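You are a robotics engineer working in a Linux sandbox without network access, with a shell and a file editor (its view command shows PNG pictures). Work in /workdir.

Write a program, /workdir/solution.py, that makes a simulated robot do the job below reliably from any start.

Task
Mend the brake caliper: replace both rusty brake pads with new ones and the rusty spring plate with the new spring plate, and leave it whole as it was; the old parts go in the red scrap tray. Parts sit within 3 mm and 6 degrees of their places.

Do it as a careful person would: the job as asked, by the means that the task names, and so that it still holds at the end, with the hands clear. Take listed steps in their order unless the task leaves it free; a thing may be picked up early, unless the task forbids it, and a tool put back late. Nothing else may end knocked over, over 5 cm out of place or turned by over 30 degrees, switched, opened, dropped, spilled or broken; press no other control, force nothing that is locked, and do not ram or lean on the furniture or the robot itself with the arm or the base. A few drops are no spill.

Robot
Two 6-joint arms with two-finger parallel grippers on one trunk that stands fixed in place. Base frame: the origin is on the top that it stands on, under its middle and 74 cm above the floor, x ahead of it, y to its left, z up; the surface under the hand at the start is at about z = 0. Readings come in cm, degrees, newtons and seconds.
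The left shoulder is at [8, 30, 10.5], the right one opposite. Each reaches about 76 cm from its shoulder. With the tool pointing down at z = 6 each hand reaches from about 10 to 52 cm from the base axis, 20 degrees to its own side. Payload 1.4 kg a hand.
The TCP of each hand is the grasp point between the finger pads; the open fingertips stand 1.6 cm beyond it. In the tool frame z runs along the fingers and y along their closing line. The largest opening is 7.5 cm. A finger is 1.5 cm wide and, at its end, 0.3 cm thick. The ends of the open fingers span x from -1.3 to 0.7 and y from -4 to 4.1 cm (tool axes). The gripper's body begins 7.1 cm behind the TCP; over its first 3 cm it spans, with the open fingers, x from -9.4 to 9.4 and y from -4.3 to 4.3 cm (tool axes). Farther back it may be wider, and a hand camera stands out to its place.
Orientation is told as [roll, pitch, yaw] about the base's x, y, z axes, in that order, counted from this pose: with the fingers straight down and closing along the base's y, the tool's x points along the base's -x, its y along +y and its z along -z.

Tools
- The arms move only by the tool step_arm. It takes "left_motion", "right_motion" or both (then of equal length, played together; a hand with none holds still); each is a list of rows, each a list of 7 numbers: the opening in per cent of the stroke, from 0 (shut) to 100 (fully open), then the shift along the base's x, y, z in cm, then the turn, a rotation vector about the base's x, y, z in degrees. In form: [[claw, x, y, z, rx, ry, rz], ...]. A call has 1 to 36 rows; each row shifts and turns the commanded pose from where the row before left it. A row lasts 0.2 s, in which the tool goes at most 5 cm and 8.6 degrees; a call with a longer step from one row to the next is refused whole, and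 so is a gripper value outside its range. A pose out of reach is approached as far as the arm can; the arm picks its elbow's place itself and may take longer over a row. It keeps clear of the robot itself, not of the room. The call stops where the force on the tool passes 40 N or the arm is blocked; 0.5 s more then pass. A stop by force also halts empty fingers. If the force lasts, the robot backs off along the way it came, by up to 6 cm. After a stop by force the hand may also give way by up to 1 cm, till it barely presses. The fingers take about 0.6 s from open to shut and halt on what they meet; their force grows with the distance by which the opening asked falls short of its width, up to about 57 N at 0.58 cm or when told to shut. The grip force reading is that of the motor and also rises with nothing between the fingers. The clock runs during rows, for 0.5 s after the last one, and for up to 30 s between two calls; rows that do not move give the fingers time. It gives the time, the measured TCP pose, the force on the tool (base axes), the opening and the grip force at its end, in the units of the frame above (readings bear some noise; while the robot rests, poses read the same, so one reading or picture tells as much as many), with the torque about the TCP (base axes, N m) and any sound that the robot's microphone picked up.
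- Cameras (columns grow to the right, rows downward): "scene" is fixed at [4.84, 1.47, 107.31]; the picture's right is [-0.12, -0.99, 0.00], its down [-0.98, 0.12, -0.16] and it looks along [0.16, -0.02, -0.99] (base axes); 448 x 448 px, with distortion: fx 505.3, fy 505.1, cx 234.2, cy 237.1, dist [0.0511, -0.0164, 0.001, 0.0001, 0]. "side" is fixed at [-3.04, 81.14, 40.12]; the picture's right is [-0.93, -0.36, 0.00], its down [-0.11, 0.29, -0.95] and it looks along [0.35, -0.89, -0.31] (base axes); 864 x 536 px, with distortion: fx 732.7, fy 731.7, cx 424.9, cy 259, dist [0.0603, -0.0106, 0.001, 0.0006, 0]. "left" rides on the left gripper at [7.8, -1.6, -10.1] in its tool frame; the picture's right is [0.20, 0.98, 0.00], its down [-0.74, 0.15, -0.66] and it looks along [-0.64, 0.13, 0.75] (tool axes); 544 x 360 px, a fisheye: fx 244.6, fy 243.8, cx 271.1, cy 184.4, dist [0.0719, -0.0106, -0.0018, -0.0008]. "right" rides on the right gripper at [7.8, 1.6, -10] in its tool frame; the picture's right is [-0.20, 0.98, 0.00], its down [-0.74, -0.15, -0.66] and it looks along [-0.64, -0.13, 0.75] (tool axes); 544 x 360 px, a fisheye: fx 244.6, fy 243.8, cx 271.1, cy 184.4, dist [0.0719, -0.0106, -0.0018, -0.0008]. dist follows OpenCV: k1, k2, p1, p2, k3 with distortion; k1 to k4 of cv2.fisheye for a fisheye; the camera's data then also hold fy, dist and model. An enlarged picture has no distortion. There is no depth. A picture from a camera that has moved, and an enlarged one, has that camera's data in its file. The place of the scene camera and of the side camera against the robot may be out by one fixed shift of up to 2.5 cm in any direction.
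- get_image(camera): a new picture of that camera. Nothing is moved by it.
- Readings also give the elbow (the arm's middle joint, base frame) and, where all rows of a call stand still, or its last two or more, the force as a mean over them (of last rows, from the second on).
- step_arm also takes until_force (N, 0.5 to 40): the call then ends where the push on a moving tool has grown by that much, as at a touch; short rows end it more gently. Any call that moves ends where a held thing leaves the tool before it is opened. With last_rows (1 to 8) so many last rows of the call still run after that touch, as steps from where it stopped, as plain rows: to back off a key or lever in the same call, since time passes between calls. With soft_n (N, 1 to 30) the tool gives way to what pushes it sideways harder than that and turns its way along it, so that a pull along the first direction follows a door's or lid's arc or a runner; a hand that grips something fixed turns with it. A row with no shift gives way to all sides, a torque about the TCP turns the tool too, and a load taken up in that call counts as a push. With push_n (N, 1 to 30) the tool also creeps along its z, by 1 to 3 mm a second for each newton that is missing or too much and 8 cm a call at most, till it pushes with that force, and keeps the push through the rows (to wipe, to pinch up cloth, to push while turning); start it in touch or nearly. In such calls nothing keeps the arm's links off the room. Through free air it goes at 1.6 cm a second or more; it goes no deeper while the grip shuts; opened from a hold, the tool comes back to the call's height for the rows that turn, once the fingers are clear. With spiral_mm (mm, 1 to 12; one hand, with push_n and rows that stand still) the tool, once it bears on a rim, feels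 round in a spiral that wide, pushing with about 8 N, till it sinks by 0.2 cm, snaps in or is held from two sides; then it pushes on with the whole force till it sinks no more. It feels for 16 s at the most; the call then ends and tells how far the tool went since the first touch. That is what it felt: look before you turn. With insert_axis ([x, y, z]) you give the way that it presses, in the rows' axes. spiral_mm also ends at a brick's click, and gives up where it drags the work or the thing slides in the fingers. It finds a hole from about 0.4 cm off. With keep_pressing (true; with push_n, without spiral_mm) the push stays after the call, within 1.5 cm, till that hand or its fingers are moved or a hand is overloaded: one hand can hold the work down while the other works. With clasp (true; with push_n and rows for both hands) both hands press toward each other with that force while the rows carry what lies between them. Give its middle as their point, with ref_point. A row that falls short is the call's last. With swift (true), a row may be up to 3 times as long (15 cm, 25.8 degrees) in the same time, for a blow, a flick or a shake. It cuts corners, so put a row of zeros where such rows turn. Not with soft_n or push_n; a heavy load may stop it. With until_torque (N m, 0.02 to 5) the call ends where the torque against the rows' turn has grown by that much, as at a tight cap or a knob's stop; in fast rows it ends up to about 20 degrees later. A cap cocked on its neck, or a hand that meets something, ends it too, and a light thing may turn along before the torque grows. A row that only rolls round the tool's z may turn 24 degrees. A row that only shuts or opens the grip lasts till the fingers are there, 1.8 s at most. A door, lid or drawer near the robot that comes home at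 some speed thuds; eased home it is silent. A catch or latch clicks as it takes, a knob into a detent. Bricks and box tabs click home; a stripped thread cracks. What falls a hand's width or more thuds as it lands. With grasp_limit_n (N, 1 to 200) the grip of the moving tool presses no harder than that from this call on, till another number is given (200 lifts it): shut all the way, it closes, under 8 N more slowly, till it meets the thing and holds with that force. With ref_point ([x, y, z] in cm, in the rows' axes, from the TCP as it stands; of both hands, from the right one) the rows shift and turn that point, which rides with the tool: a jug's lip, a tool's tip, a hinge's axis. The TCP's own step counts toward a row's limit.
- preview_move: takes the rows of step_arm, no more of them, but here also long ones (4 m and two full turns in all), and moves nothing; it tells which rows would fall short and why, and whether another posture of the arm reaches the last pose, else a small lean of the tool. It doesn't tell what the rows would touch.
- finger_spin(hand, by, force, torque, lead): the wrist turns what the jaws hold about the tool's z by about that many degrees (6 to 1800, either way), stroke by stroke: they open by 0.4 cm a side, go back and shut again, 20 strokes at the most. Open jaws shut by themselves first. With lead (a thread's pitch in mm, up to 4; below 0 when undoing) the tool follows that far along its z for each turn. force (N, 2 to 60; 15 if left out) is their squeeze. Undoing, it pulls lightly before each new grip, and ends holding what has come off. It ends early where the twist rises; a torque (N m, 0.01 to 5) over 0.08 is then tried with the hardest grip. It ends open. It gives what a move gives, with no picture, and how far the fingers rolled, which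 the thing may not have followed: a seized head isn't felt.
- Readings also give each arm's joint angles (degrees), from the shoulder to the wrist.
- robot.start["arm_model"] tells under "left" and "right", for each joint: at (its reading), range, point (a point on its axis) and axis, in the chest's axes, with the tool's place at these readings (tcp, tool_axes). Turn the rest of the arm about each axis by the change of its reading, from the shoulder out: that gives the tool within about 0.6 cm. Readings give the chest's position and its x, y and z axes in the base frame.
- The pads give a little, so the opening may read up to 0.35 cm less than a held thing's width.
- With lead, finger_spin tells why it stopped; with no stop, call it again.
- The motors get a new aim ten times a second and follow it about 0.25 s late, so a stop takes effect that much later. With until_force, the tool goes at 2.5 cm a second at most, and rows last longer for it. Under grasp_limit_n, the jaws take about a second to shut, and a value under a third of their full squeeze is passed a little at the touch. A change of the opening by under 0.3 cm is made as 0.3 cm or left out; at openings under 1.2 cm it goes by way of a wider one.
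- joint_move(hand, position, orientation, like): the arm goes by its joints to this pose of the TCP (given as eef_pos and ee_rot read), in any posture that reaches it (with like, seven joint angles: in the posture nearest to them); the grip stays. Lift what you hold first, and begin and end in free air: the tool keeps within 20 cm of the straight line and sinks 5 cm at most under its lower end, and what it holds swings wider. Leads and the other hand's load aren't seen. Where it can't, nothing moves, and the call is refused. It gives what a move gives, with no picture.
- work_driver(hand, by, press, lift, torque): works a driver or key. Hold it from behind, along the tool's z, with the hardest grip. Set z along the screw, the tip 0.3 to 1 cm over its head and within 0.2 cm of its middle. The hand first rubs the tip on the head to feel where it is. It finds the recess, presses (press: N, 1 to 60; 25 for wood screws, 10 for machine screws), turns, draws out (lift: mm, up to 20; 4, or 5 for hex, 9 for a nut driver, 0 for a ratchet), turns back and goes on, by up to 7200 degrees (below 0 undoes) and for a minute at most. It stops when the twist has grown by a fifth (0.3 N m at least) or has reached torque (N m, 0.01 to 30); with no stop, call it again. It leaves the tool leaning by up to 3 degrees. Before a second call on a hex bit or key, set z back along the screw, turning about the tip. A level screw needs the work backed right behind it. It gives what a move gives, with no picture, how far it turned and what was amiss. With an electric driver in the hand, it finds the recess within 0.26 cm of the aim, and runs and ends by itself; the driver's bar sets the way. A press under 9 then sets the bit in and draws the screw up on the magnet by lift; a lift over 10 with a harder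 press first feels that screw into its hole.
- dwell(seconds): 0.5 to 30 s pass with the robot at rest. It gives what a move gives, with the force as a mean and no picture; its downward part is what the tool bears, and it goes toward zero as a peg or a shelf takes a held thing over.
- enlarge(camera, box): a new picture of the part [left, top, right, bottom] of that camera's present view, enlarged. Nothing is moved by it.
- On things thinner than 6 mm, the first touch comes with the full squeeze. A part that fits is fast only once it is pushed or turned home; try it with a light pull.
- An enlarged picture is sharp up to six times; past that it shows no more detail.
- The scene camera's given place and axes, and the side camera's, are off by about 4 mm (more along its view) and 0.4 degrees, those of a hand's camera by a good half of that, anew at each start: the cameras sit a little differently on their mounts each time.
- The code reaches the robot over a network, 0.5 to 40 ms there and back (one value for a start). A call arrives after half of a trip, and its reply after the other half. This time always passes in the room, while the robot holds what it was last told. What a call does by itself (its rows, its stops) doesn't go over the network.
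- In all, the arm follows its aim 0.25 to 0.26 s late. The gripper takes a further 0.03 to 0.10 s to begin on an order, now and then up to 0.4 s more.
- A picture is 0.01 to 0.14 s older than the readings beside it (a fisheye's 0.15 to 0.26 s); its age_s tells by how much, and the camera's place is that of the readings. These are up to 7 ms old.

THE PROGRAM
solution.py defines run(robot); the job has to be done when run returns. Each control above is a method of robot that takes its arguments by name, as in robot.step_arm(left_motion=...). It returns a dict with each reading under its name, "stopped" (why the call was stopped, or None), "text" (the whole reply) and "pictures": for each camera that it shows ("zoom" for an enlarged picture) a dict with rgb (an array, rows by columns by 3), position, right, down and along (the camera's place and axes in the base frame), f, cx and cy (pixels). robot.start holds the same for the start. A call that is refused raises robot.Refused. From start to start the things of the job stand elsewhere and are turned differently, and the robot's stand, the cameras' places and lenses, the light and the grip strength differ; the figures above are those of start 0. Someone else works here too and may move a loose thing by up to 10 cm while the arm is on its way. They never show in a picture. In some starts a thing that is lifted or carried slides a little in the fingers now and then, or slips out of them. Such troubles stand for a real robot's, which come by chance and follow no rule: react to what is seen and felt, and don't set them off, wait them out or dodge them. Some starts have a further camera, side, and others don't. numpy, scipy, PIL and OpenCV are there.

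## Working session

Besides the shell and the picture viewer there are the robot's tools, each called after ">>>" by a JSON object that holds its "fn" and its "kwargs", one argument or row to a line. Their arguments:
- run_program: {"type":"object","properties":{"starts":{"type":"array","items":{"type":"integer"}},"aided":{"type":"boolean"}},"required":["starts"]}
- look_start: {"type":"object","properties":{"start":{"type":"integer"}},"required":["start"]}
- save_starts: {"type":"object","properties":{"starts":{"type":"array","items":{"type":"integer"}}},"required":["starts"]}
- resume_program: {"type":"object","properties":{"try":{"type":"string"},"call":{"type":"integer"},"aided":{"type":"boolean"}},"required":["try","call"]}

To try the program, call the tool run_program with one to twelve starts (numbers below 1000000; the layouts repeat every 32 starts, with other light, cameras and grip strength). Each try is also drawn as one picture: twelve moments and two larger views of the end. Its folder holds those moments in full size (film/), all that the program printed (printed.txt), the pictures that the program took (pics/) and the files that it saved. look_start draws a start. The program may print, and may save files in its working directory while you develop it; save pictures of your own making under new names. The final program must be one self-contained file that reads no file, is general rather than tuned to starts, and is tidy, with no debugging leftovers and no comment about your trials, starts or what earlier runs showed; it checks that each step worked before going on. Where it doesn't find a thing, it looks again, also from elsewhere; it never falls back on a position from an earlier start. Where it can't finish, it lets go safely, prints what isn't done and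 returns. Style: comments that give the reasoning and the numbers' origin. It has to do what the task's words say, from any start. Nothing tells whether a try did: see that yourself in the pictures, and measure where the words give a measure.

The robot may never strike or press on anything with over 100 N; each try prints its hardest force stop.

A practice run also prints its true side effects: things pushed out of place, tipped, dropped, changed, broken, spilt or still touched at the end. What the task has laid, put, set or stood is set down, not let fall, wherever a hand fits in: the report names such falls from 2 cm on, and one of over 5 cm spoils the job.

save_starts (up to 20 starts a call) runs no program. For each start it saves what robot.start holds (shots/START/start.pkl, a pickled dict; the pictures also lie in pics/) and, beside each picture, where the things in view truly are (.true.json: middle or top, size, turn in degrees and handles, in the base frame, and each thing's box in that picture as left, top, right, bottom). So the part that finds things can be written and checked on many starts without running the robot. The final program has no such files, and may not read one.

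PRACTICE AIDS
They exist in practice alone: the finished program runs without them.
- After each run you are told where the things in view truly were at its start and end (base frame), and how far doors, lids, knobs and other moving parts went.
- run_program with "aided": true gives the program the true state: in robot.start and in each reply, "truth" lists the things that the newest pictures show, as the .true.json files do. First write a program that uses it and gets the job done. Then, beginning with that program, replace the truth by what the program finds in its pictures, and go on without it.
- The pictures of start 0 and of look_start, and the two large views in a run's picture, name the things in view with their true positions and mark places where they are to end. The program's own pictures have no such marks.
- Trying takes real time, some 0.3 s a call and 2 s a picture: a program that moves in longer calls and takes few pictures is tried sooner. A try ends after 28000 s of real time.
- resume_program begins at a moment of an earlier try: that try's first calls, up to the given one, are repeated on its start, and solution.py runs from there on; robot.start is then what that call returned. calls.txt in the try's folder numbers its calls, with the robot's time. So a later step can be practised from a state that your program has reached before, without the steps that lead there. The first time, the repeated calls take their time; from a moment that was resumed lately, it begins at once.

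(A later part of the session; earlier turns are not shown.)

```bash
cd /workdir && cat src/i_find.py src/i_hunt.py src/i_sight.py
```

```text
# ---------------------------------------------------------------------------
# Searching a picture
# ---------------------------------------------------------------------------

CELL = 0.5  # the bench is mapped in cells of this size, as far as the arms reach
GRID = np.stack(np.meshgrid(np.arange(0, 78, CELL), np.arange(-66, 66, CELL), indexing="ij"), -1)


def cell_of(p):
    return tuple(np.clip((p[:2] - GRID[0, 0]) / CELL, 0, np.subtract(GRID.shape[:2], 1)).astype(int))


def mean_over(values, size):
    return ndimage.uniform_filter(values.astype(np.float32), int(size / CELL), mode="constant")


class TopView:
    """What a picture shows at a height above each cell of the bench, where no known thing is in the way."""

    def __init__(self, pic, height, known):
        X = apply(inv(pic.T), np.dstack([GRID, np.full(GRID.shape[:2], height)]))
        uv, self.seen = pic.pixels(X), X[..., 2] > 1
        self.seen &= pic.inside(uv)
        self.seen[self.seen] = np.isinf(cast([(s, inv(pic.T) @ T) for s, T in known], unit(X[self.seen]))[0])
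        self.seen = ndimage.binary_erosion(self.seen, iterations=2)
        image = pic.features(1.0)
        slope = np.hypot(*(cv2.Sobel(image[..., 0], cv2.CV_32F, k, 1 - k) / 8 for k in (0, 1)))
        # The bench fills most of the view; it is grey and its blotches and shadows have soft edges.
        look, self.steep = sample(image, uv), -unit(X) @ pic.T[2, :3]
        if self.seen.any():
            look -= np.median(look[self.seen & (self.steep >= np.median(self.steep[self.seen]))], axis=0)
        self.hue, self.sharp = look[..., 1:], sample(cv2.dilate(slope, np.ones((3, 3))), uv) > 0.04
        self.grey = np.linalg.norm(self.hue, axis=-1) < 0.2
        self.bare = self.seen & self.grey & ~self.sharp & (np.abs(look[..., 0]) < 0.5)

    def clear(self):
        """The largest unbroken bare stretch that is seen from above; edges cut the floor and the leaflet off from it."""
        labels, _ = ndimage.label(self.bare & (self.steep > 0.6))
        return labels == 1 + np.bincount(labels.ravel(), minlength=2)[1:].argmax()

    def bareness(self, size):
        """The share of bare bench in what is seen of a square around each cell."""
        return mean_over(self.bare, size) / (mean_over(self.seen, size) + 0.02)

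    def seeds(self, colour, size):
        """Places, the likeliest first, where something of that colour and size stands on bare bench."""
        if colour == STEEL:
            match = self.sharp & self.grey
        else:  # shade takes much of a colour's strength, but leaves its hue
            hue = TINTS[colour, 1:]
            match = (unit(self.hue) @ unit(hue) > 0.93) & (self.hue @ hue > 0.35 * hue @ hue)
        amount, share = mean_over(mean_over(match * self.seen, size), size / 2), self.bareness(2 * size + 6)
        peaks = (amount == ndimage.maximum_filter(amount, int(1.5 * size / CELL))) & (amount > 0.03) & (share > 0.15)
        spots = GRID[peaks][np.argsort(-(amount * share ** 2)[peaks])]
        return [p for k, p in enumerate(spots) if k == 0 or cdist([p], spots[:k]).min() > size / 2]


def sweep(pic, shape, rests, turns, spot, others, slack, prior):
    """The best fit of a shape that rests in one of these poses, turned by up to 'turns', within 'slack' of a spot."""
    to_camera, options = inv(pic.T), []
    hiding = [(s, to_camera @ T) for s, T in others]
    for rest in rests:
        middle = np.r_[spot, apply(rest, shape.middle)[2]]
        scale = pic.f[0] / norm(middle - pic.T[:3, 3])
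        for yaw in np.arange(0, turns, 60 / shape.radius):  # a step moves the shape's rim by a centimetre
            T = flat(*spot, yaw) @ rest
            edges = Edges(pic, shape, to_camera @ T, hiding, 120)
            if len(edges.P) > 25:
                shift, score = edges.best_shift(pic, slack * scale, round(max(1.0, 0.2 * scale), 1))
                moved = pic.on_level(pic.project(middle) + shift, middle[2]) - middle
                options.append((-score, len(options), pose(moved) @ T))
    fits = [Fit(pic, shape, T, others, 0.5, doubt(prior, inv(T) @ pose(apply(T, shape.middle))))
            for _, _, T in sorted(options)[:5]]
    return max(fits, key=lambda fit: fit.score, default=None)


# ---------------------------------------------------------------------------
# Searching several pictures at once, for a part that may lie anyhow
# ---------------------------------------------------------------------------

def grown(mask, radius):
    return cv2.dilate(mask.astype(np.uint8), np.ones((2 * int(radius) + 1,) * 2, np.uint8)) > 0


class Clues:
    """What each pixel of a picture says, from -1 to 1, for a material being there that the known things do not explain."""

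    def __init__(self, pic, known, spot):
        self.pic, self.known, self.scale = pic, known, pic.f[0] / norm(spot - pic.T[:3, 3])
        uv = np.stack(np.meshgrid(np.arange(pic.w), np.arange(pic.h)), -1)
        rays, (h, w) = pic.rays(uv[::2, ::2]), uv.shape[:2]
        depth, stuff, _ = cast([(shape, inv(pic.T) @ T) for shape, T in known], rays.reshape(-1, 3))
        depth, stuff, steep = (a.reshape(rays.shape[:2]).repeat(2, 0).repeat(2, 1)[:h, :w]
                               for a in (depth, stuff, -rays @ pic.T[2, :3]))
        bench, inside = np.isinf(depth), pic.inside(uv) & (steep > 0.3)
        self.depth = np.minimum(depth, pic.T[2, 3] / np.maximum(steep, 0.3)) * inside
        image = pic.features(max(0.7, 0.03 * self.scale))
        plain = image[bench & inside & (steep >= np.median(steep))]
        look = image - (np.median(plain, axis=0) if len(plain) > 3000 else TINTS[GREY])
        light, hue = look[..., 0], look[..., 1:]
        # How far each pixel's hue is from each material's, in shade or in light; and from those expected near it.
        own = TINTS[:, 1:]
        strength = np.clip(hue @ own.T / ((own ** 2).sum(1) + 1e-6), 0.55, 1.3)
        off = np.linalg.norm(hue[:, :, None] - strength[..., None] * own, axis=-1).transpose(2, 0, 1)
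        near = np.array([grown(stuff == k, 1 + 0.25 * self.scale) for k in range(len(TINTS))])
        self.says = np.clip((np.where(near, off, 0.3).min(0) - off) / 0.12, -1, 1).astype(np.float32)
        # Steel has the bench's hue, but stands out from it in small bright and dark patches.
        size = 2 * int(1.5 * self.scale) + 1
        even = cv2.medianBlur(np.clip(128 + 60 * light, 0, 255).astype(np.uint8), size) / 60 - 128 / 60
        stands_out = np.clip(np.abs(light - even) / 0.1 - 1, -0.7, 1)
        self.says[STEEL] = np.minimum(self.says[STEEL] + stands_out * ~grown(~bench, 0.25 * self.scale), 1)
        self.says[BLACK] = np.minimum(np.clip((-light - 0.5) / 0.25, -1, 1), ~near[BLACK])
        self.says = np.clip(self.says, -1, 1) * inside

    def maps(self, blur):
        return np.array([cv2.GaussianBlur(says, (0, 0), blur * self.scale) for says in self.says])

    def weigh(self, maps, skin, R, p):
        """For many poses at once: what the pixels say that a part's faces would cover."""
        (P, normals, stuff), pic = skin, self.pic
        R, p = (pic.T[:3, :3].T @ R).astype(np.float32), apply(inv(pic.T), p).astype(np.float32)
        X, normals = P @ R.transpose(0, 2, 1) + p[:, None], normals @ R.transpose(0, 2, 1)
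        far = np.linalg.norm(X, axis=-1)
        u, v = np.clip(np.round(pic.pixels(X)), 0, (pic.w - 1, pic.h - 1)).astype(int).transpose(2, 0, 1)
        facing = np.maximum(-(normals * X).sum(-1) / far, 0)
        return (facing * (far < self.depth[v, u] + 0.3) * maps[stuff, v, u]).mean(1)

    def guesses(self, skin, R):
        """Places for a part at each turn R: one of its points on a pixel of its material, not far off the surface there."""
        P, _, stuff = skin
        k, found = CHANCE.integers(len(P), size=len(R)), np.full((len(R), 3), np.inf)
        for material in set(stuff):
            (v, u), chosen = np.nonzero(self.says[material] > 0.6), stuff[k] == material
            if len(u):
                i = CHANCE.integers(len(u), size=chosen.sum())
                far = self.depth[v[i], u[i]] - CHANCE.exponential(2.0, len(i))
                found[chosen] = apply(self.pic.T, self.pic.rays(np.c_[u[i], v[i]]) * far[:, None])
        return found - (R @ P[k, :, None])[..., 0]


def hunt(looks, thing, spot, reach):
    """Poses of a part within reach of a spot that suit all the pictures, the best first, each with its merit.

    Many guesses are shaken at random, ever more finely, and the worse ones dropped as they go.
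    """
    P, normals, stuff = thing.shape.skin(260)
    skin, count = ((P - thing.shape.middle).astype(np.float32), normals.astype(np.float32), stuff), 12000
    R = Rotation.random(len(looks) * count, random_state=1).as_matrix()
    level = Rotation.from_rotvec(np.outer(CHANCE.uniform(0, 2 * np.pi, len(R[::2])), UP)).as_matrix()
    R[::2] = level @ np.array(thing.rests)[CHANCE.integers(len(thing.rests), size=len(level)), :3, :3]
    p = np.vstack([look.guesses(skin, part) for look, part in zip(looks, np.split(R, len(looks)))])
    keep = CHANCE.permutation(np.flatnonzero(np.linalg.norm(p[:, :2] - spot[:2], axis=1) < reach))[:8000]
    R, p = R[keep], p[keep]
    for blur, survivors, shakes in [(0.5, 500, 12), (0.3, 150, 25), (0.15, 50, 40), (0.07, 20, 50)] if len(p) else []:
        maps = [look.maps(blur) for look in looks]

        def weigh(R, p):
            sunk = np.maximum(-(R[:, 2] @ skin[0].T + p[:, 2:]).min(1) - 0.2, 0)  # into the bench
            return np.mean([look.weigh(m, skin, R, p) for look, m in zip(looks, maps)], 0) - 0.05 * sunk

        score = weigh(R, p)
        keep = unlike(np.argsort(-score), R, p, 1.5 if survivors < 200 else 0.8, survivors)
        R, p, score = R[keep], p[keep], score[keep]
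        for _ in range(shakes):
            step = CHANCE.normal(size=(2, len(p), 3)) * CHANCE.exponential(blur, (2, len(p), 1))
            R2, p2 = Rotation.from_rotvec(step[0] / 3).as_matrix() @ R, p + step[1]
            new = weigh(R2, p2)
            better = new > score
            R[better], p[better], score[better] = R2[better], p2[better], new[better]
    if not len(p):
        return []
    return [(pose(p[k], R[k]) @ pose(-thing.shape.middle), score[k]) for k in unlike(np.argsort(-score), R, p, 1.5, 8)]


def agree(looks, shape, T):
    """The share of a shape's edges that the pictures show and its pose, after fits to all of them in turn."""
    middle, fits = pose(shape.middle), []
    spread = doubt([0.5] * 3 + [8] * 3, middle)
    sway = doubt([0.12] * 3 + [0.4] * 3, middle)  # by which the arm's calibration errs from view to view
    for slack, look in itertools.product((0.7, 0.3), looks):
        fits.append(Fit(look.pic, shape, T, look.known, slack, spread + sway))
        T, spread = fits[-1].T, fits[-1].spread
    # Some edges suit by chance, so a pose that shows only a few counts for less.
    last = fits[-len(looks):]
    return sum(fit.score * fit.count for fit in last) / (sum(fit.count for fit in last) + 40), T


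def unlike(order, R, p, apart, count):
    """The first poses in that order that lie apart from all before them; a turn counts at a radius of 3 cm."""
    marks, kept = np.c_[p, 2 * R.reshape(-1, 9)], []
    for k in order:
        if not kept or np.linalg.norm(marks[kept] - marks[k], axis=1).min() > apart:
            kept.append(k)
            if len(kept) == count:
                break
    return kept


# ---------------------------------------------------------------------------
# Looking
# ---------------------------------------------------------------------------

# Where an arm looks over the bench from: its bearing, and how far the camera is turned, both toward the other arm.
LOOKOUTS = [(-20, 80), (55, -80), (25, 0), (10, 80), (20, -80), (65, 0), (-20, 0), (50, 80), (-40, -80)]
SEEN_AT = {YELLOW: 5, BLUE: 4, RED: 2, RUST: 1, STEEL: 1}  # about the height of what shows a thing's colour
SEEN = 0.3  # a right fit has 0.4 to 0.7 of its edges in the picture, a wrong one up to about 0.25


class Eyes:
    """An arm with its camera, the fixed cameras, and what they have shown of the things on the bench."""

    def __init__(self, robot, side, bench):
        self.arm, self.bench, self.things, self.caliper = Arm(robot, side), bench, bench.things, bench.caliper
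        self.plan = Planner(self.arm, self.things)
        self.stands = [Stand(robot, name) for name in ("scene", "side") if name in robot.start["pictures"]]
        self.bare = np.zeros(GRID.shape[:2], bool)  # where the bench was seen to be free

    def lookout(self, bearing, spin):
        """A pose near the arm's foot that is higher than all things on the bench."""
        inward = -np.sign(self.arm.real.base[1])
        return flat(*self.arm.real.base[:2], inward * bearing) @ tool((22, 0, 28), 0, 32) @ turn(z=-inward * spin)

    def park(self):
        self.plan.go(self.lookout(-52, 0))

    def around(self, *sought):
        """All else that may show in a picture."""
        if self.plan.held:
            self.plan.held.put(self.arm.T @ self.plan.grip)
        others = [(t.shape, t.T) for t in self.things if t not in sought and t.T is not None]
        return others + hand_shapes(self.arm.T, self.arm.width)

    def own(self, camera):
        """What of the robot may show to a camera."""
        return self.plan.fixed + ([] if camera is self.arm else [(arm_shape(self.arm), np.eye(4))])

    def picture(self, thing, margin=0.0):
        self.around()
        box = block(GREY, *zip(thing.shape.low - margin, thing.shape.high + margin))[0][1]
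        return self.arm.picture(apply(thing.T, box if margin else thing.shape.corners))

    def fit(self, pic, thing, slack, prior, guess=None):
        return Fit(pic, thing.shape, thing.T if guess is None else guess, self.around(thing), slack, prior)

    def sweep_at(self, camera, thing, spot, slack):
        """The fit of a thing, with what sits in it, that rests any way near a spot; None if it is not there."""
        riders = [t for t in self.things if t.carrier is thing]
        shape = Shape(thing.shape.solids + sum((placed(t.shape.solids, t.offset) for t in riders), []))
        reach = (slack + 0.8 * shape.radius) * np.array([-1, 1])
        pic = camera.picture(block(GREY, spot[0] + reach, spot[1] + reach, (0, shape.high[2]))[0][1])
        prior = [1, 1, 0.3, 0.6, 0.6, 6] if camera.aligned else [2, 2, 1.5, 3, 3, 6]
        turns = 360 if riders or isinstance(thing, Part) else 180
        fit = sweep(pic, shape, thing.rests, turns, spot, self.around(thing, *riders) + self.own(camera), slack, prior)
        # Of the many poses tried, some suit by chance, and the more so the fewer edges they have in view.
        if fit and fit.score > SEEN - 0.02 + 2 / np.sqrt(fit.count + 1) and norm(apply(fit.T, shape.middle)[:2] - spot) < 2 * slack:
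            return fit
        return None

    # -- things whose places are nearly known

    def sight_caliper(self, slack=0.25):
        """Set the arm's calibration right by a look at the caliper; gives the picture if that worked."""
        caliper, guess = self.caliper, self.caliper.T
        if slack > 2:
            rough = self.sweep_at(self.arm, caliper, guess[:2, 3], 2 * slack)
            guess = min((rough.T @ M for M in caliper.twins), key=lambda T: norm(gap(T, caliper.T)[3:])) if rough else guess
        pic = self.picture(caliper, slack if slack > 1 else 0)
        fit = self.fit(pic, caliper, min(slack, 1.5), doubt([slack] * 3 + [3 * slack] * 3, move(z=6)), guess)
        if fit.score < SEEN or fit.count < 200 or not self.arm.learn(pic, fit, True):
            return None
        change = flat(*self.arm.error[MARK]) @ inv(caliper.T)
        for thing in self.things:
            if thing.carrier is None and thing.T is not None:
                thing.put(change @ thing.T)
        return pic

    def sight(self, thing, slack):
        """Set right the place of a thing that rests on something level; tells whether it is there."""
        pic = self.picture(thing, slack) if thing.shape.radius < 15 else self.arm.picture()
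        fit = self.fit(pic, thing, slack, doubt([slack, slack, 0.15, 0.5, 0.5, 8], inv(thing.T) @ pose(thing.middle())))
        there = fit.score > SEEN and fit.count > 40
        if there:
            thing.put(fit.T, thing.carrier)
        return there

    def sight_held(self):
        """Set right how the held part lies in the fingers, between which it can slide and swivel."""
        part, pinch = self.plan.held, move(z=1.0)
        prior = doubt([0.3, 0.03, 0.3, 0.2, 5, 0.2], inv(self.plan.grip) @ pinch)
        for margin, swivel, enough in ((0.5, 24, SEEN), (4, 96, SEEN + 0.1)):
            pic, fits = self.picture(part, margin), []
            for angle in sorted(range(-swivel, swivel + 1, 8), key=abs):
                guess = self.arm.T @ pinch @ turn(y=angle) @ inv(pinch) @ self.plan.grip
                fits.append(self.fit(pic, part, 0.6 if fits or margin > 1 else 0.25, prior, guess))
                if fits[0].score > 0.55:
                    break
            fit = max(fits, key=lambda f: f.score * (f.count > 40))
            if fit.score > enough:
                self.plan.grip = inv(self.arm.T) @ fit.T
                self.arm.burden = part.weight, apply(self.plan.grip, part.shape.middle)
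                return

    # -- things whose places are not known

    def views(self):
        """The cameras to search with, in turn; the arm moves on before each of its views."""
        self.park()
        yield from self.stands
        for lookout in LOOKOUTS:
            if self.plan.reaches(self.lookout(*lookout)):
                yield self.arm

    def spot(self, camera, pic, thing):
        """Find a thing in a wide picture. It must stand on bare bench, as the leaflet has drawings that look like it."""
        size = 1.1 * thing.shape.radius
        for seed in TopView(pic, SEEN_AT[thing.colour], self.around() + self.own(camera)).seeds(thing.colour, size)[:3]:
            fit = self.sweep_at(camera, thing, seed, 2 + 0.45 * size)
            if fit and pic.inside(pic.project(apply(fit.T, thing.points))).mean() > 0.8:
                thing.put(fit.T)
                if TopView(pic, 0, self.around() + self.own(camera)).bareness(2 * size + 2)[cell_of(thing.middle())] > 0.3:
                    return
                thing.put(None)

    def seek(self, *things, least=1):
        """Find things on the bench, in view after view, and note on the way where the bench is bare."""
        before = [thing.T for thing in things]
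        for thing in things:
            thing.put(None)
        for count, camera in enumerate(self.views(), 1):
            pic = camera.picture()
            for thing in things:
                if thing.T is None:
                    self.spot(camera, pic, thing)
            if camera.aligned:
                self.bare |= TopView(pic, 0, self.around() + self.own(camera)).clear()
            if count >= least and all(t.T is not None for t in things):
                return
        missing = [(thing, T) for thing, T in zip(things, before) if thing.T is None]
        for thing, T in missing:
            thing.put(T)
        if missing:
            raise Trouble("not found: " + ", ".join(thing.name for thing, _ in missing))

    # -- parts that have fallen or been moved

    def looks(self, part, spot, close):
        """Clues to a part from pictures of a place from three sides, close ones or wide ones."""
        # What has fallen may stand on top of the caliper.
        spot = np.r_[spot[:2], np.interp(norm(spot[:2] - self.caliper.T[:2, 3]), (6, 16), (8, 2))]
        looks, box = [], spot + block(GREY, (-7, 7), (-7, 7), (-2, 3))[0][1]
        for view in ((0, 22, 0), (-50, 35, 25), (50, 35, -25)):
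            T = self.plan.vantage(spot, 15 if close else 23, *view)
            if T is not None and self.plan.reaches(T):
                for thing in () if looks else self.things:  # it may have knocked its neighbours aside
                    if thing.carrier is None and thing not in (part, self.caliper) and norm(thing.middle() - spot) < 20:
                        self.sight(thing, 1.5)
                looks.append(Clues(self.arm.picture(box if close else None), self.around(part), spot))
        return looks

    def leads(self, part):
        """Places where a part may be: where it was, near there, and anywhere on the bench."""
        spot = part.middle()
        yield spot
        looks = self.looks(part, spot, False)
        yield from [apply(T, part.shape.middle) for T, _ in hunt(looks, part, spot, 28)] if looks else []
        for camera in self.views():
            pic, known = camera.picture(), self.around(part) + self.own(camera)
            yield from ([apply(T, part.shape.middle) for T, _ in hunt([Clues(pic, known, spot)], part, spot, 50)[:1]]
                        + TopView(pic, 1, known).seeds(part.colour, 1.1 * part.shape.radius)[:1])

    def find(self, part):
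        """The pose of a part, however it lies."""
        searched = []
        for spot in self.leads(part):
            looks = [] if any(norm(spot[:2] - p) < 4 for p in searched) else self.looks(part, spot, True)
            searched.append(spot[:2])
            if len(looks) > 1:
                guesses = [part.T] + [T for T, _ in hunt(looks, part, spot, 10)]
                guesses += [self.caliper.T @ part.seat @ pose(shift) for shift in part.shifts()]
                score, T = max((agree(looks, part.shape, T) for T in guesses), key=lambda found: found[0])
                if score > SEEN + 0.05:
                    return T
        raise Trouble(f"the {part.name} was not found")

    # -- calibration

    def calibrate(self):
        """Learn the errors of the arm and the fixed cameras from views of the caliper, and where the pins' heads are."""
        views = [(18, 0, 22, 0), (15, -50, 25, 15), (13, -95, 28, 0), (13, -40, 45, -15), (13, 40, 45, 15),
                 (13, 95, 28, 0), (13, 50, 25, -20), (11, 0, 15, 0), (12, 0, 25, 30), (12, 0, 25, -30)]
        caliper, good, heads = self.caliper, 0, np.zeros(2)
        self.arm.error[MARK] = *caliper.T[:2, 3], yaw_of(caliper.T)
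        caliper.put(flat(*self.arm.error[MARK]))
        for view in views:
            T = self.plan.vantage(apply(caliper.T, (0, 0, 5)), *view)
            if T is not None:
                self.plan.go(T)
                pic = self.sight_caliper([3, 1.5, 1.5, 1.2, 0.6][min(good, 4)])
                good += pic is not None
                for k, M in enumerate(caliper.twins if pic else []):
                    others = [(caliper.shape, caliper.T), *hand_shapes(self.arm.T, self.arm.width)]
                    fit = Fit(pic, HEADS, caliper.T @ M, others, 0.1, doubt([0.05] * 3 + [0.2] * 3))
                    heads[k] += (fit.score - SEEN) * fit.count
        if good < 6:
            raise Trouble("the arm could not be calibrated on the caliper")
        self.arm.error[MARK][2] += 180 * heads.argmax()
        caliper.put(flat(*self.arm.error[MARK]))
        self.arm.aligned = True
        self.park()
        for stand in self.stands:
            fit = self.sweep_at(stand, caliper, caliper.T[:2, 3], 6)
            stand.aligned = fit is not None
            if stand.aligned:
                stand.shift = pose(apply(caliper.T, (0, 0, 5)) - apply(fit.T, (0, 0, 5)))
        self.stands = [stand for stand in self.stands if stand.aligned]
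```

```bash
cd /workdir && cat src/j_hand.py
```

```text
# ---------------------------------------------------------------------------
# Taking hold, setting down and letting go
# ---------------------------------------------------------------------------

def first(options, what):
    for option in options:
        return option
    raise Trouble(f"there is no room to {what}")


def free_side(T):
    """The way along which the open fingers of a tool at T come and go: upward, but in their own plane."""
    return unit(UP - T[2, 1] * T[:3, 1])


def parting(T, width):
    """The opening that lets a thing go; where it lies on the lower finger, it has to fall past that."""
    return STROKE if abs(T[2, 1]) > 0.45 else min(width + 1.5, STROKE)


def landing(T, width):
    """The tool's pose T, lifted as far as keeps the hand off the bench when it lets go."""
    return move(z=max(0.15 - apply(T, hand_points(parting(T, width)))[:, 2].min(), 0.05)) @ T


class Hand(Eyes):
    def __init__(self, robot, side, bench):
        super().__init__(robot, side, bench)
        self.tried = []  # the tool's poses at makeshift grasps so far, so that a failed one is not repeated

    def at(self, T):
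        """The tool's pose that has the held thing at T."""
        return T @ inv(self.plan.grip)

    def held_pose(self):
        return self.arm.T @ self.plan.grip

    def close_on(self, part, grasp, way):
        """Come in to a grasp from the shift 'way' off it, and shut."""
        arm, goal = self.arm, part.T @ grasp.T
        arm.settle(pose(way) @ goal, 0.12)
        if not arm.push(arm.T, goal[:3, 3] - arm.T[:3, 3], 1.5, 0.4):
            raise Trouble(f"the fingers met something at the {part.name}")
        arm.jaws(0)
        if not max(grasp.thickness - 0.35, EMPTY) < arm.width < grasp.thickness + 0.15:  # the finger pads give a little
            arm.jaws(grasp.opening)
            raise Trouble(f"the fingers missed the {part.name}")
        # Shutting centres the part and lays its faces on the fingers; the rest of the miss stays.
        off = gap(np.eye(4), inv(arm.T) @ goal) * (1, 0, 1, 0, 1, 0)
        self.plan.held, self.plan.grip = part, twist(off) @ inv(grasp.T)
        arm.burden = part.weight, apply(self.plan.grip, part.shape.middle)
        part.put(self.held_pose())

    def let_go(self, opening, way):
        """Open and draw back by the shift 'way'."""
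        self.plan.held, self.arm.burden = None, (0.0, np.zeros(3))
        self.arm.jaws(opening)
        self.arm.glide(self.plan.eased(pose(way) @ self.arm.T))

    def lift(self, least=0.0):
        """Take the hand and its load out from among the things, upward or at the slant that frees them best."""
        arm, start, obstacles = self.arm, self.arm.T, self.plan.obstacles()
        P = apply(start, self.plan.moving(arm.width, self.plan.load()))

        def room(shift):
            return distance(P + shift, obstacles, 1.0)

        ways = [UP] + [unit(rot((0, 0, yaw)) @ (slant, 0, 1)) for slant in (0.4, 1, 2) for yaw in range(0, 360, 45)]
        way = max(ways, key=lambda w: sum(min(room(k * w), 0.1) for k in (0.5, 1, 2, 3, 5)) + 3 * w[2])
        length = next((k for k in np.arange(least, 9, 0.5) if room(k * way) > 0.7), 9)
        # Feel for a catch at each step. Where the wrist must tip, it does so in the plane of the caliper's pads.
        for k in np.linspace(0, length, int(np.ceil(length / 0.8)) + 1)[1:]:
            goal = self.plan.eased(pose(k * way) @ start, axis=self.caliper.T[:3, 0])
            arm.play([arm.angles(goal)])
            if gap(arm.T, goal)[:3] @ way > (0.3 if arm.force @ way < -15 else 0.7):
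                raise Trouble("the hand is caught")

    # -- taking a part from wherever it lies

    def can_take(self, part, T, grasp, margin=3, room=0.3):
        """Whether the hand gets to a grasp of the part at pose T and can shut, and brushes nothing on the way."""
        goal = T @ grasp.T
        if goal[2, 2] > -0.4 or apply(goal, hand_points(grasp.opening))[:, 2].min() < 0:
            return False
        way = [pose(k * free_side(goal)) @ goal for k in (0, 1.3, 2.6)]
        for M, width in [(goal, grasp.thickness + 0.2)] + [(M, grasp.opening) for M in way]:
            if min(distance(apply(M, hand_points(width)), [(part.shape, T)], 1),
                   distance(apply(T, part.points), hand_shapes(M, width), 1)) < 0.03:
                return False
        return (self.plan.allows(way, grasp.opening, [part], room=room, margin=margin)
                and self.plan.allows([goal], grasp.thickness, [part], room=0.05, margin=margin))

    def holds(self, part, T, wanted, margin=3):
        """Those of the grasps by which the part can be taken from pose T, each with the twin of T that it needs."""
        return ((T @ M, grasp) for grasp in wanted for M in part.twins if self.can_take(part, T @ M, grasp, margin))

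    def handhold(self, part, wanted):
        """A wanted grasp, or else the one that leads to the handiest way of setting the part down."""
        for option in self.holds(part, part.T, wanted):
            return option

        def flaw(option):
            """The hand should point down and have its fingers level, both now and with the part upright."""
            goal, grasp = option[0] @ option[1].T, option[1]
            again = sum(np.abs(goal - T).max() < 0.7 for T in self.tried)
            return grasp.flaw + again + goal[2, 2] + 0.5 * abs(goal[2, 1]) + 0.7 * grasp.T[2, 2]

        options = sorted(((part.T @ twin, grasp) for twin in part.twins for grasp in part.makeshift), key=flaw)
        free = []
        for room in (0.3, 0.1):
            free += itertools.islice((o for o in options if self.can_take(part, *o, room=room)), 30)
        onward = (o for lay in part.lays for o in free if any(self.places(part, inv(o[1].T), o[1].thickness, lay, wanted)))
        T, grasp = first(itertools.chain(onward, free), f"reach the {part.name}")
        self.tried.append(T @ grasp.T)
        return T, grasp

    def pick(self, part, wanted):
        T, grasp = self.handhold(part, wanted)
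        side, self.arm.opening = free_side(T @ grasp.T), grasp.opening
        part.put(T, part.carrier)
        self.plan.go(self.plan.eased(pose(4.5 * side) @ T @ grasp.T))
        if not self.sight(part, 1.0):
            raise Trouble(f"the {part.name} is not where it was")
        self.close_on(part, grasp, 2.6 * side)
        self.lift(3)

    def fetch(self, part, wanted):
        """Get a part into the hand by a wanted grasp; where none can be had, set it down in a handier way first."""
        for _ in range(4):
            if self.plan.held is None:
                self.pick(part, wanted)
            self.sight_held()
            if any(norm(d[:3]) < 1.2 and norm(d[3:]) < 14 for d in (gap(inv(self.plan.grip), g.T) for g in wanted)):
                return
            self.lay_down(wanted)
        raise Trouble(f"the {part.name} could not be turned right")

    # -- setting down

    def clearings(self, part):
        """Bare places within easy reach; the best, with room around and beyond them for the hand, come first."""
        base, share, obstacles = self.arm.real.base[:2], mean_over(self.bare, 13), self.plan.obstacles(part)

        def merit(p):
            bare = 20 * share[cell_of(p)] + 12 * share[cell_of(p + 11 * unit(p - base))]
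            return bare + distance(np.array([(*p, 1)]), obstacles, 11) - 0.05 * norm(p - self.caliper.T[:2, 3])

        spots = [p for p in GRID[::6, ::6].reshape(-1, 2) if abs(norm(p - base) - 30) < 6 and share[cell_of(p)] > 0.75]
        return sorted(spots, key=merit, reverse=True)

    def places(self, part, grip, width, lay, wanted):
        """Where the part, held so, can be laid in that way and then be taken by a wanted grasp.

        Each place is its pose as it is let go and as it comes to lie.
        """
        start, end = part.lay(*lay)
        goal = landing(start @ inv(grip), width)
        if goal[2, 2] > -0.4 or (goal @ grip)[2, 3] > start[2, 3] + 0.8:
            return
        if wanted and lay[0]:  # from another resting pose, the next grasp has to be one that sets it upright
            wanted = [grasp for grasp in part.makeshift if grasp.T[2, 2] < -0.45 and grasp.flaw < 0.2]
        load = apply(grip, part.points)
        for spot in self.clearings(part)[:16]:
            facing = self.plan.bearing(spot) - np.degrees(np.arctan2(-goal[1, 0], -goal[0, 0]))
            for more in (0, 30, -30, 60, -60, 90, -90, 120, -120, 150, -150, 180):
                M = flat(*spot, facing + more)
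                # With some reach to spare, as things never come to lie just as planned.
                if (self.plan.allows([move(z=z) @ M @ goal for z in (0.3, 3)], width + 2.5, [part], load, margin=6)
                        and (not wanted or any(self.holds(part, M @ end, wanted, margin=8)))):
                    yield M @ start, M @ end

    def set_down(self, start, end, carrier=None):
        """From above, lower the held part to pose 'start' and let go; it is to come to lie at 'end'."""
        arm, part = self.arm, self.plan.held
        self.sight_held()
        goal = landing(self.at(start), arm.width)
        arm.settle(move(z=1.2) @ goal, 0.2)
        arm.push(move(z=1.2) @ goal, -1.2 * UP, 0.6, 0.4)
        part.put(end, carrier)
        self.let_go(parting(goal, arm.width), 3.5 * free_side(goal) + 1.5 * UP)
        if not self.sight(part, 1.8):
            raise Trouble(f"the {part.name} did not stay where it was put")

    def lay_down(self, wanted=()):
        part, plan = self.plan.held, self.plan
        start, end = first((place for after in (wanted, ()) for lay in part.lays
                            for place in self.places(part, plan.grip, self.arm.width, lay, after)),
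                           f"lay the {part.name} down")
        plan.go(move(z=3) @ landing(self.at(start), self.arm.width))
        self.set_down(start, end)
```

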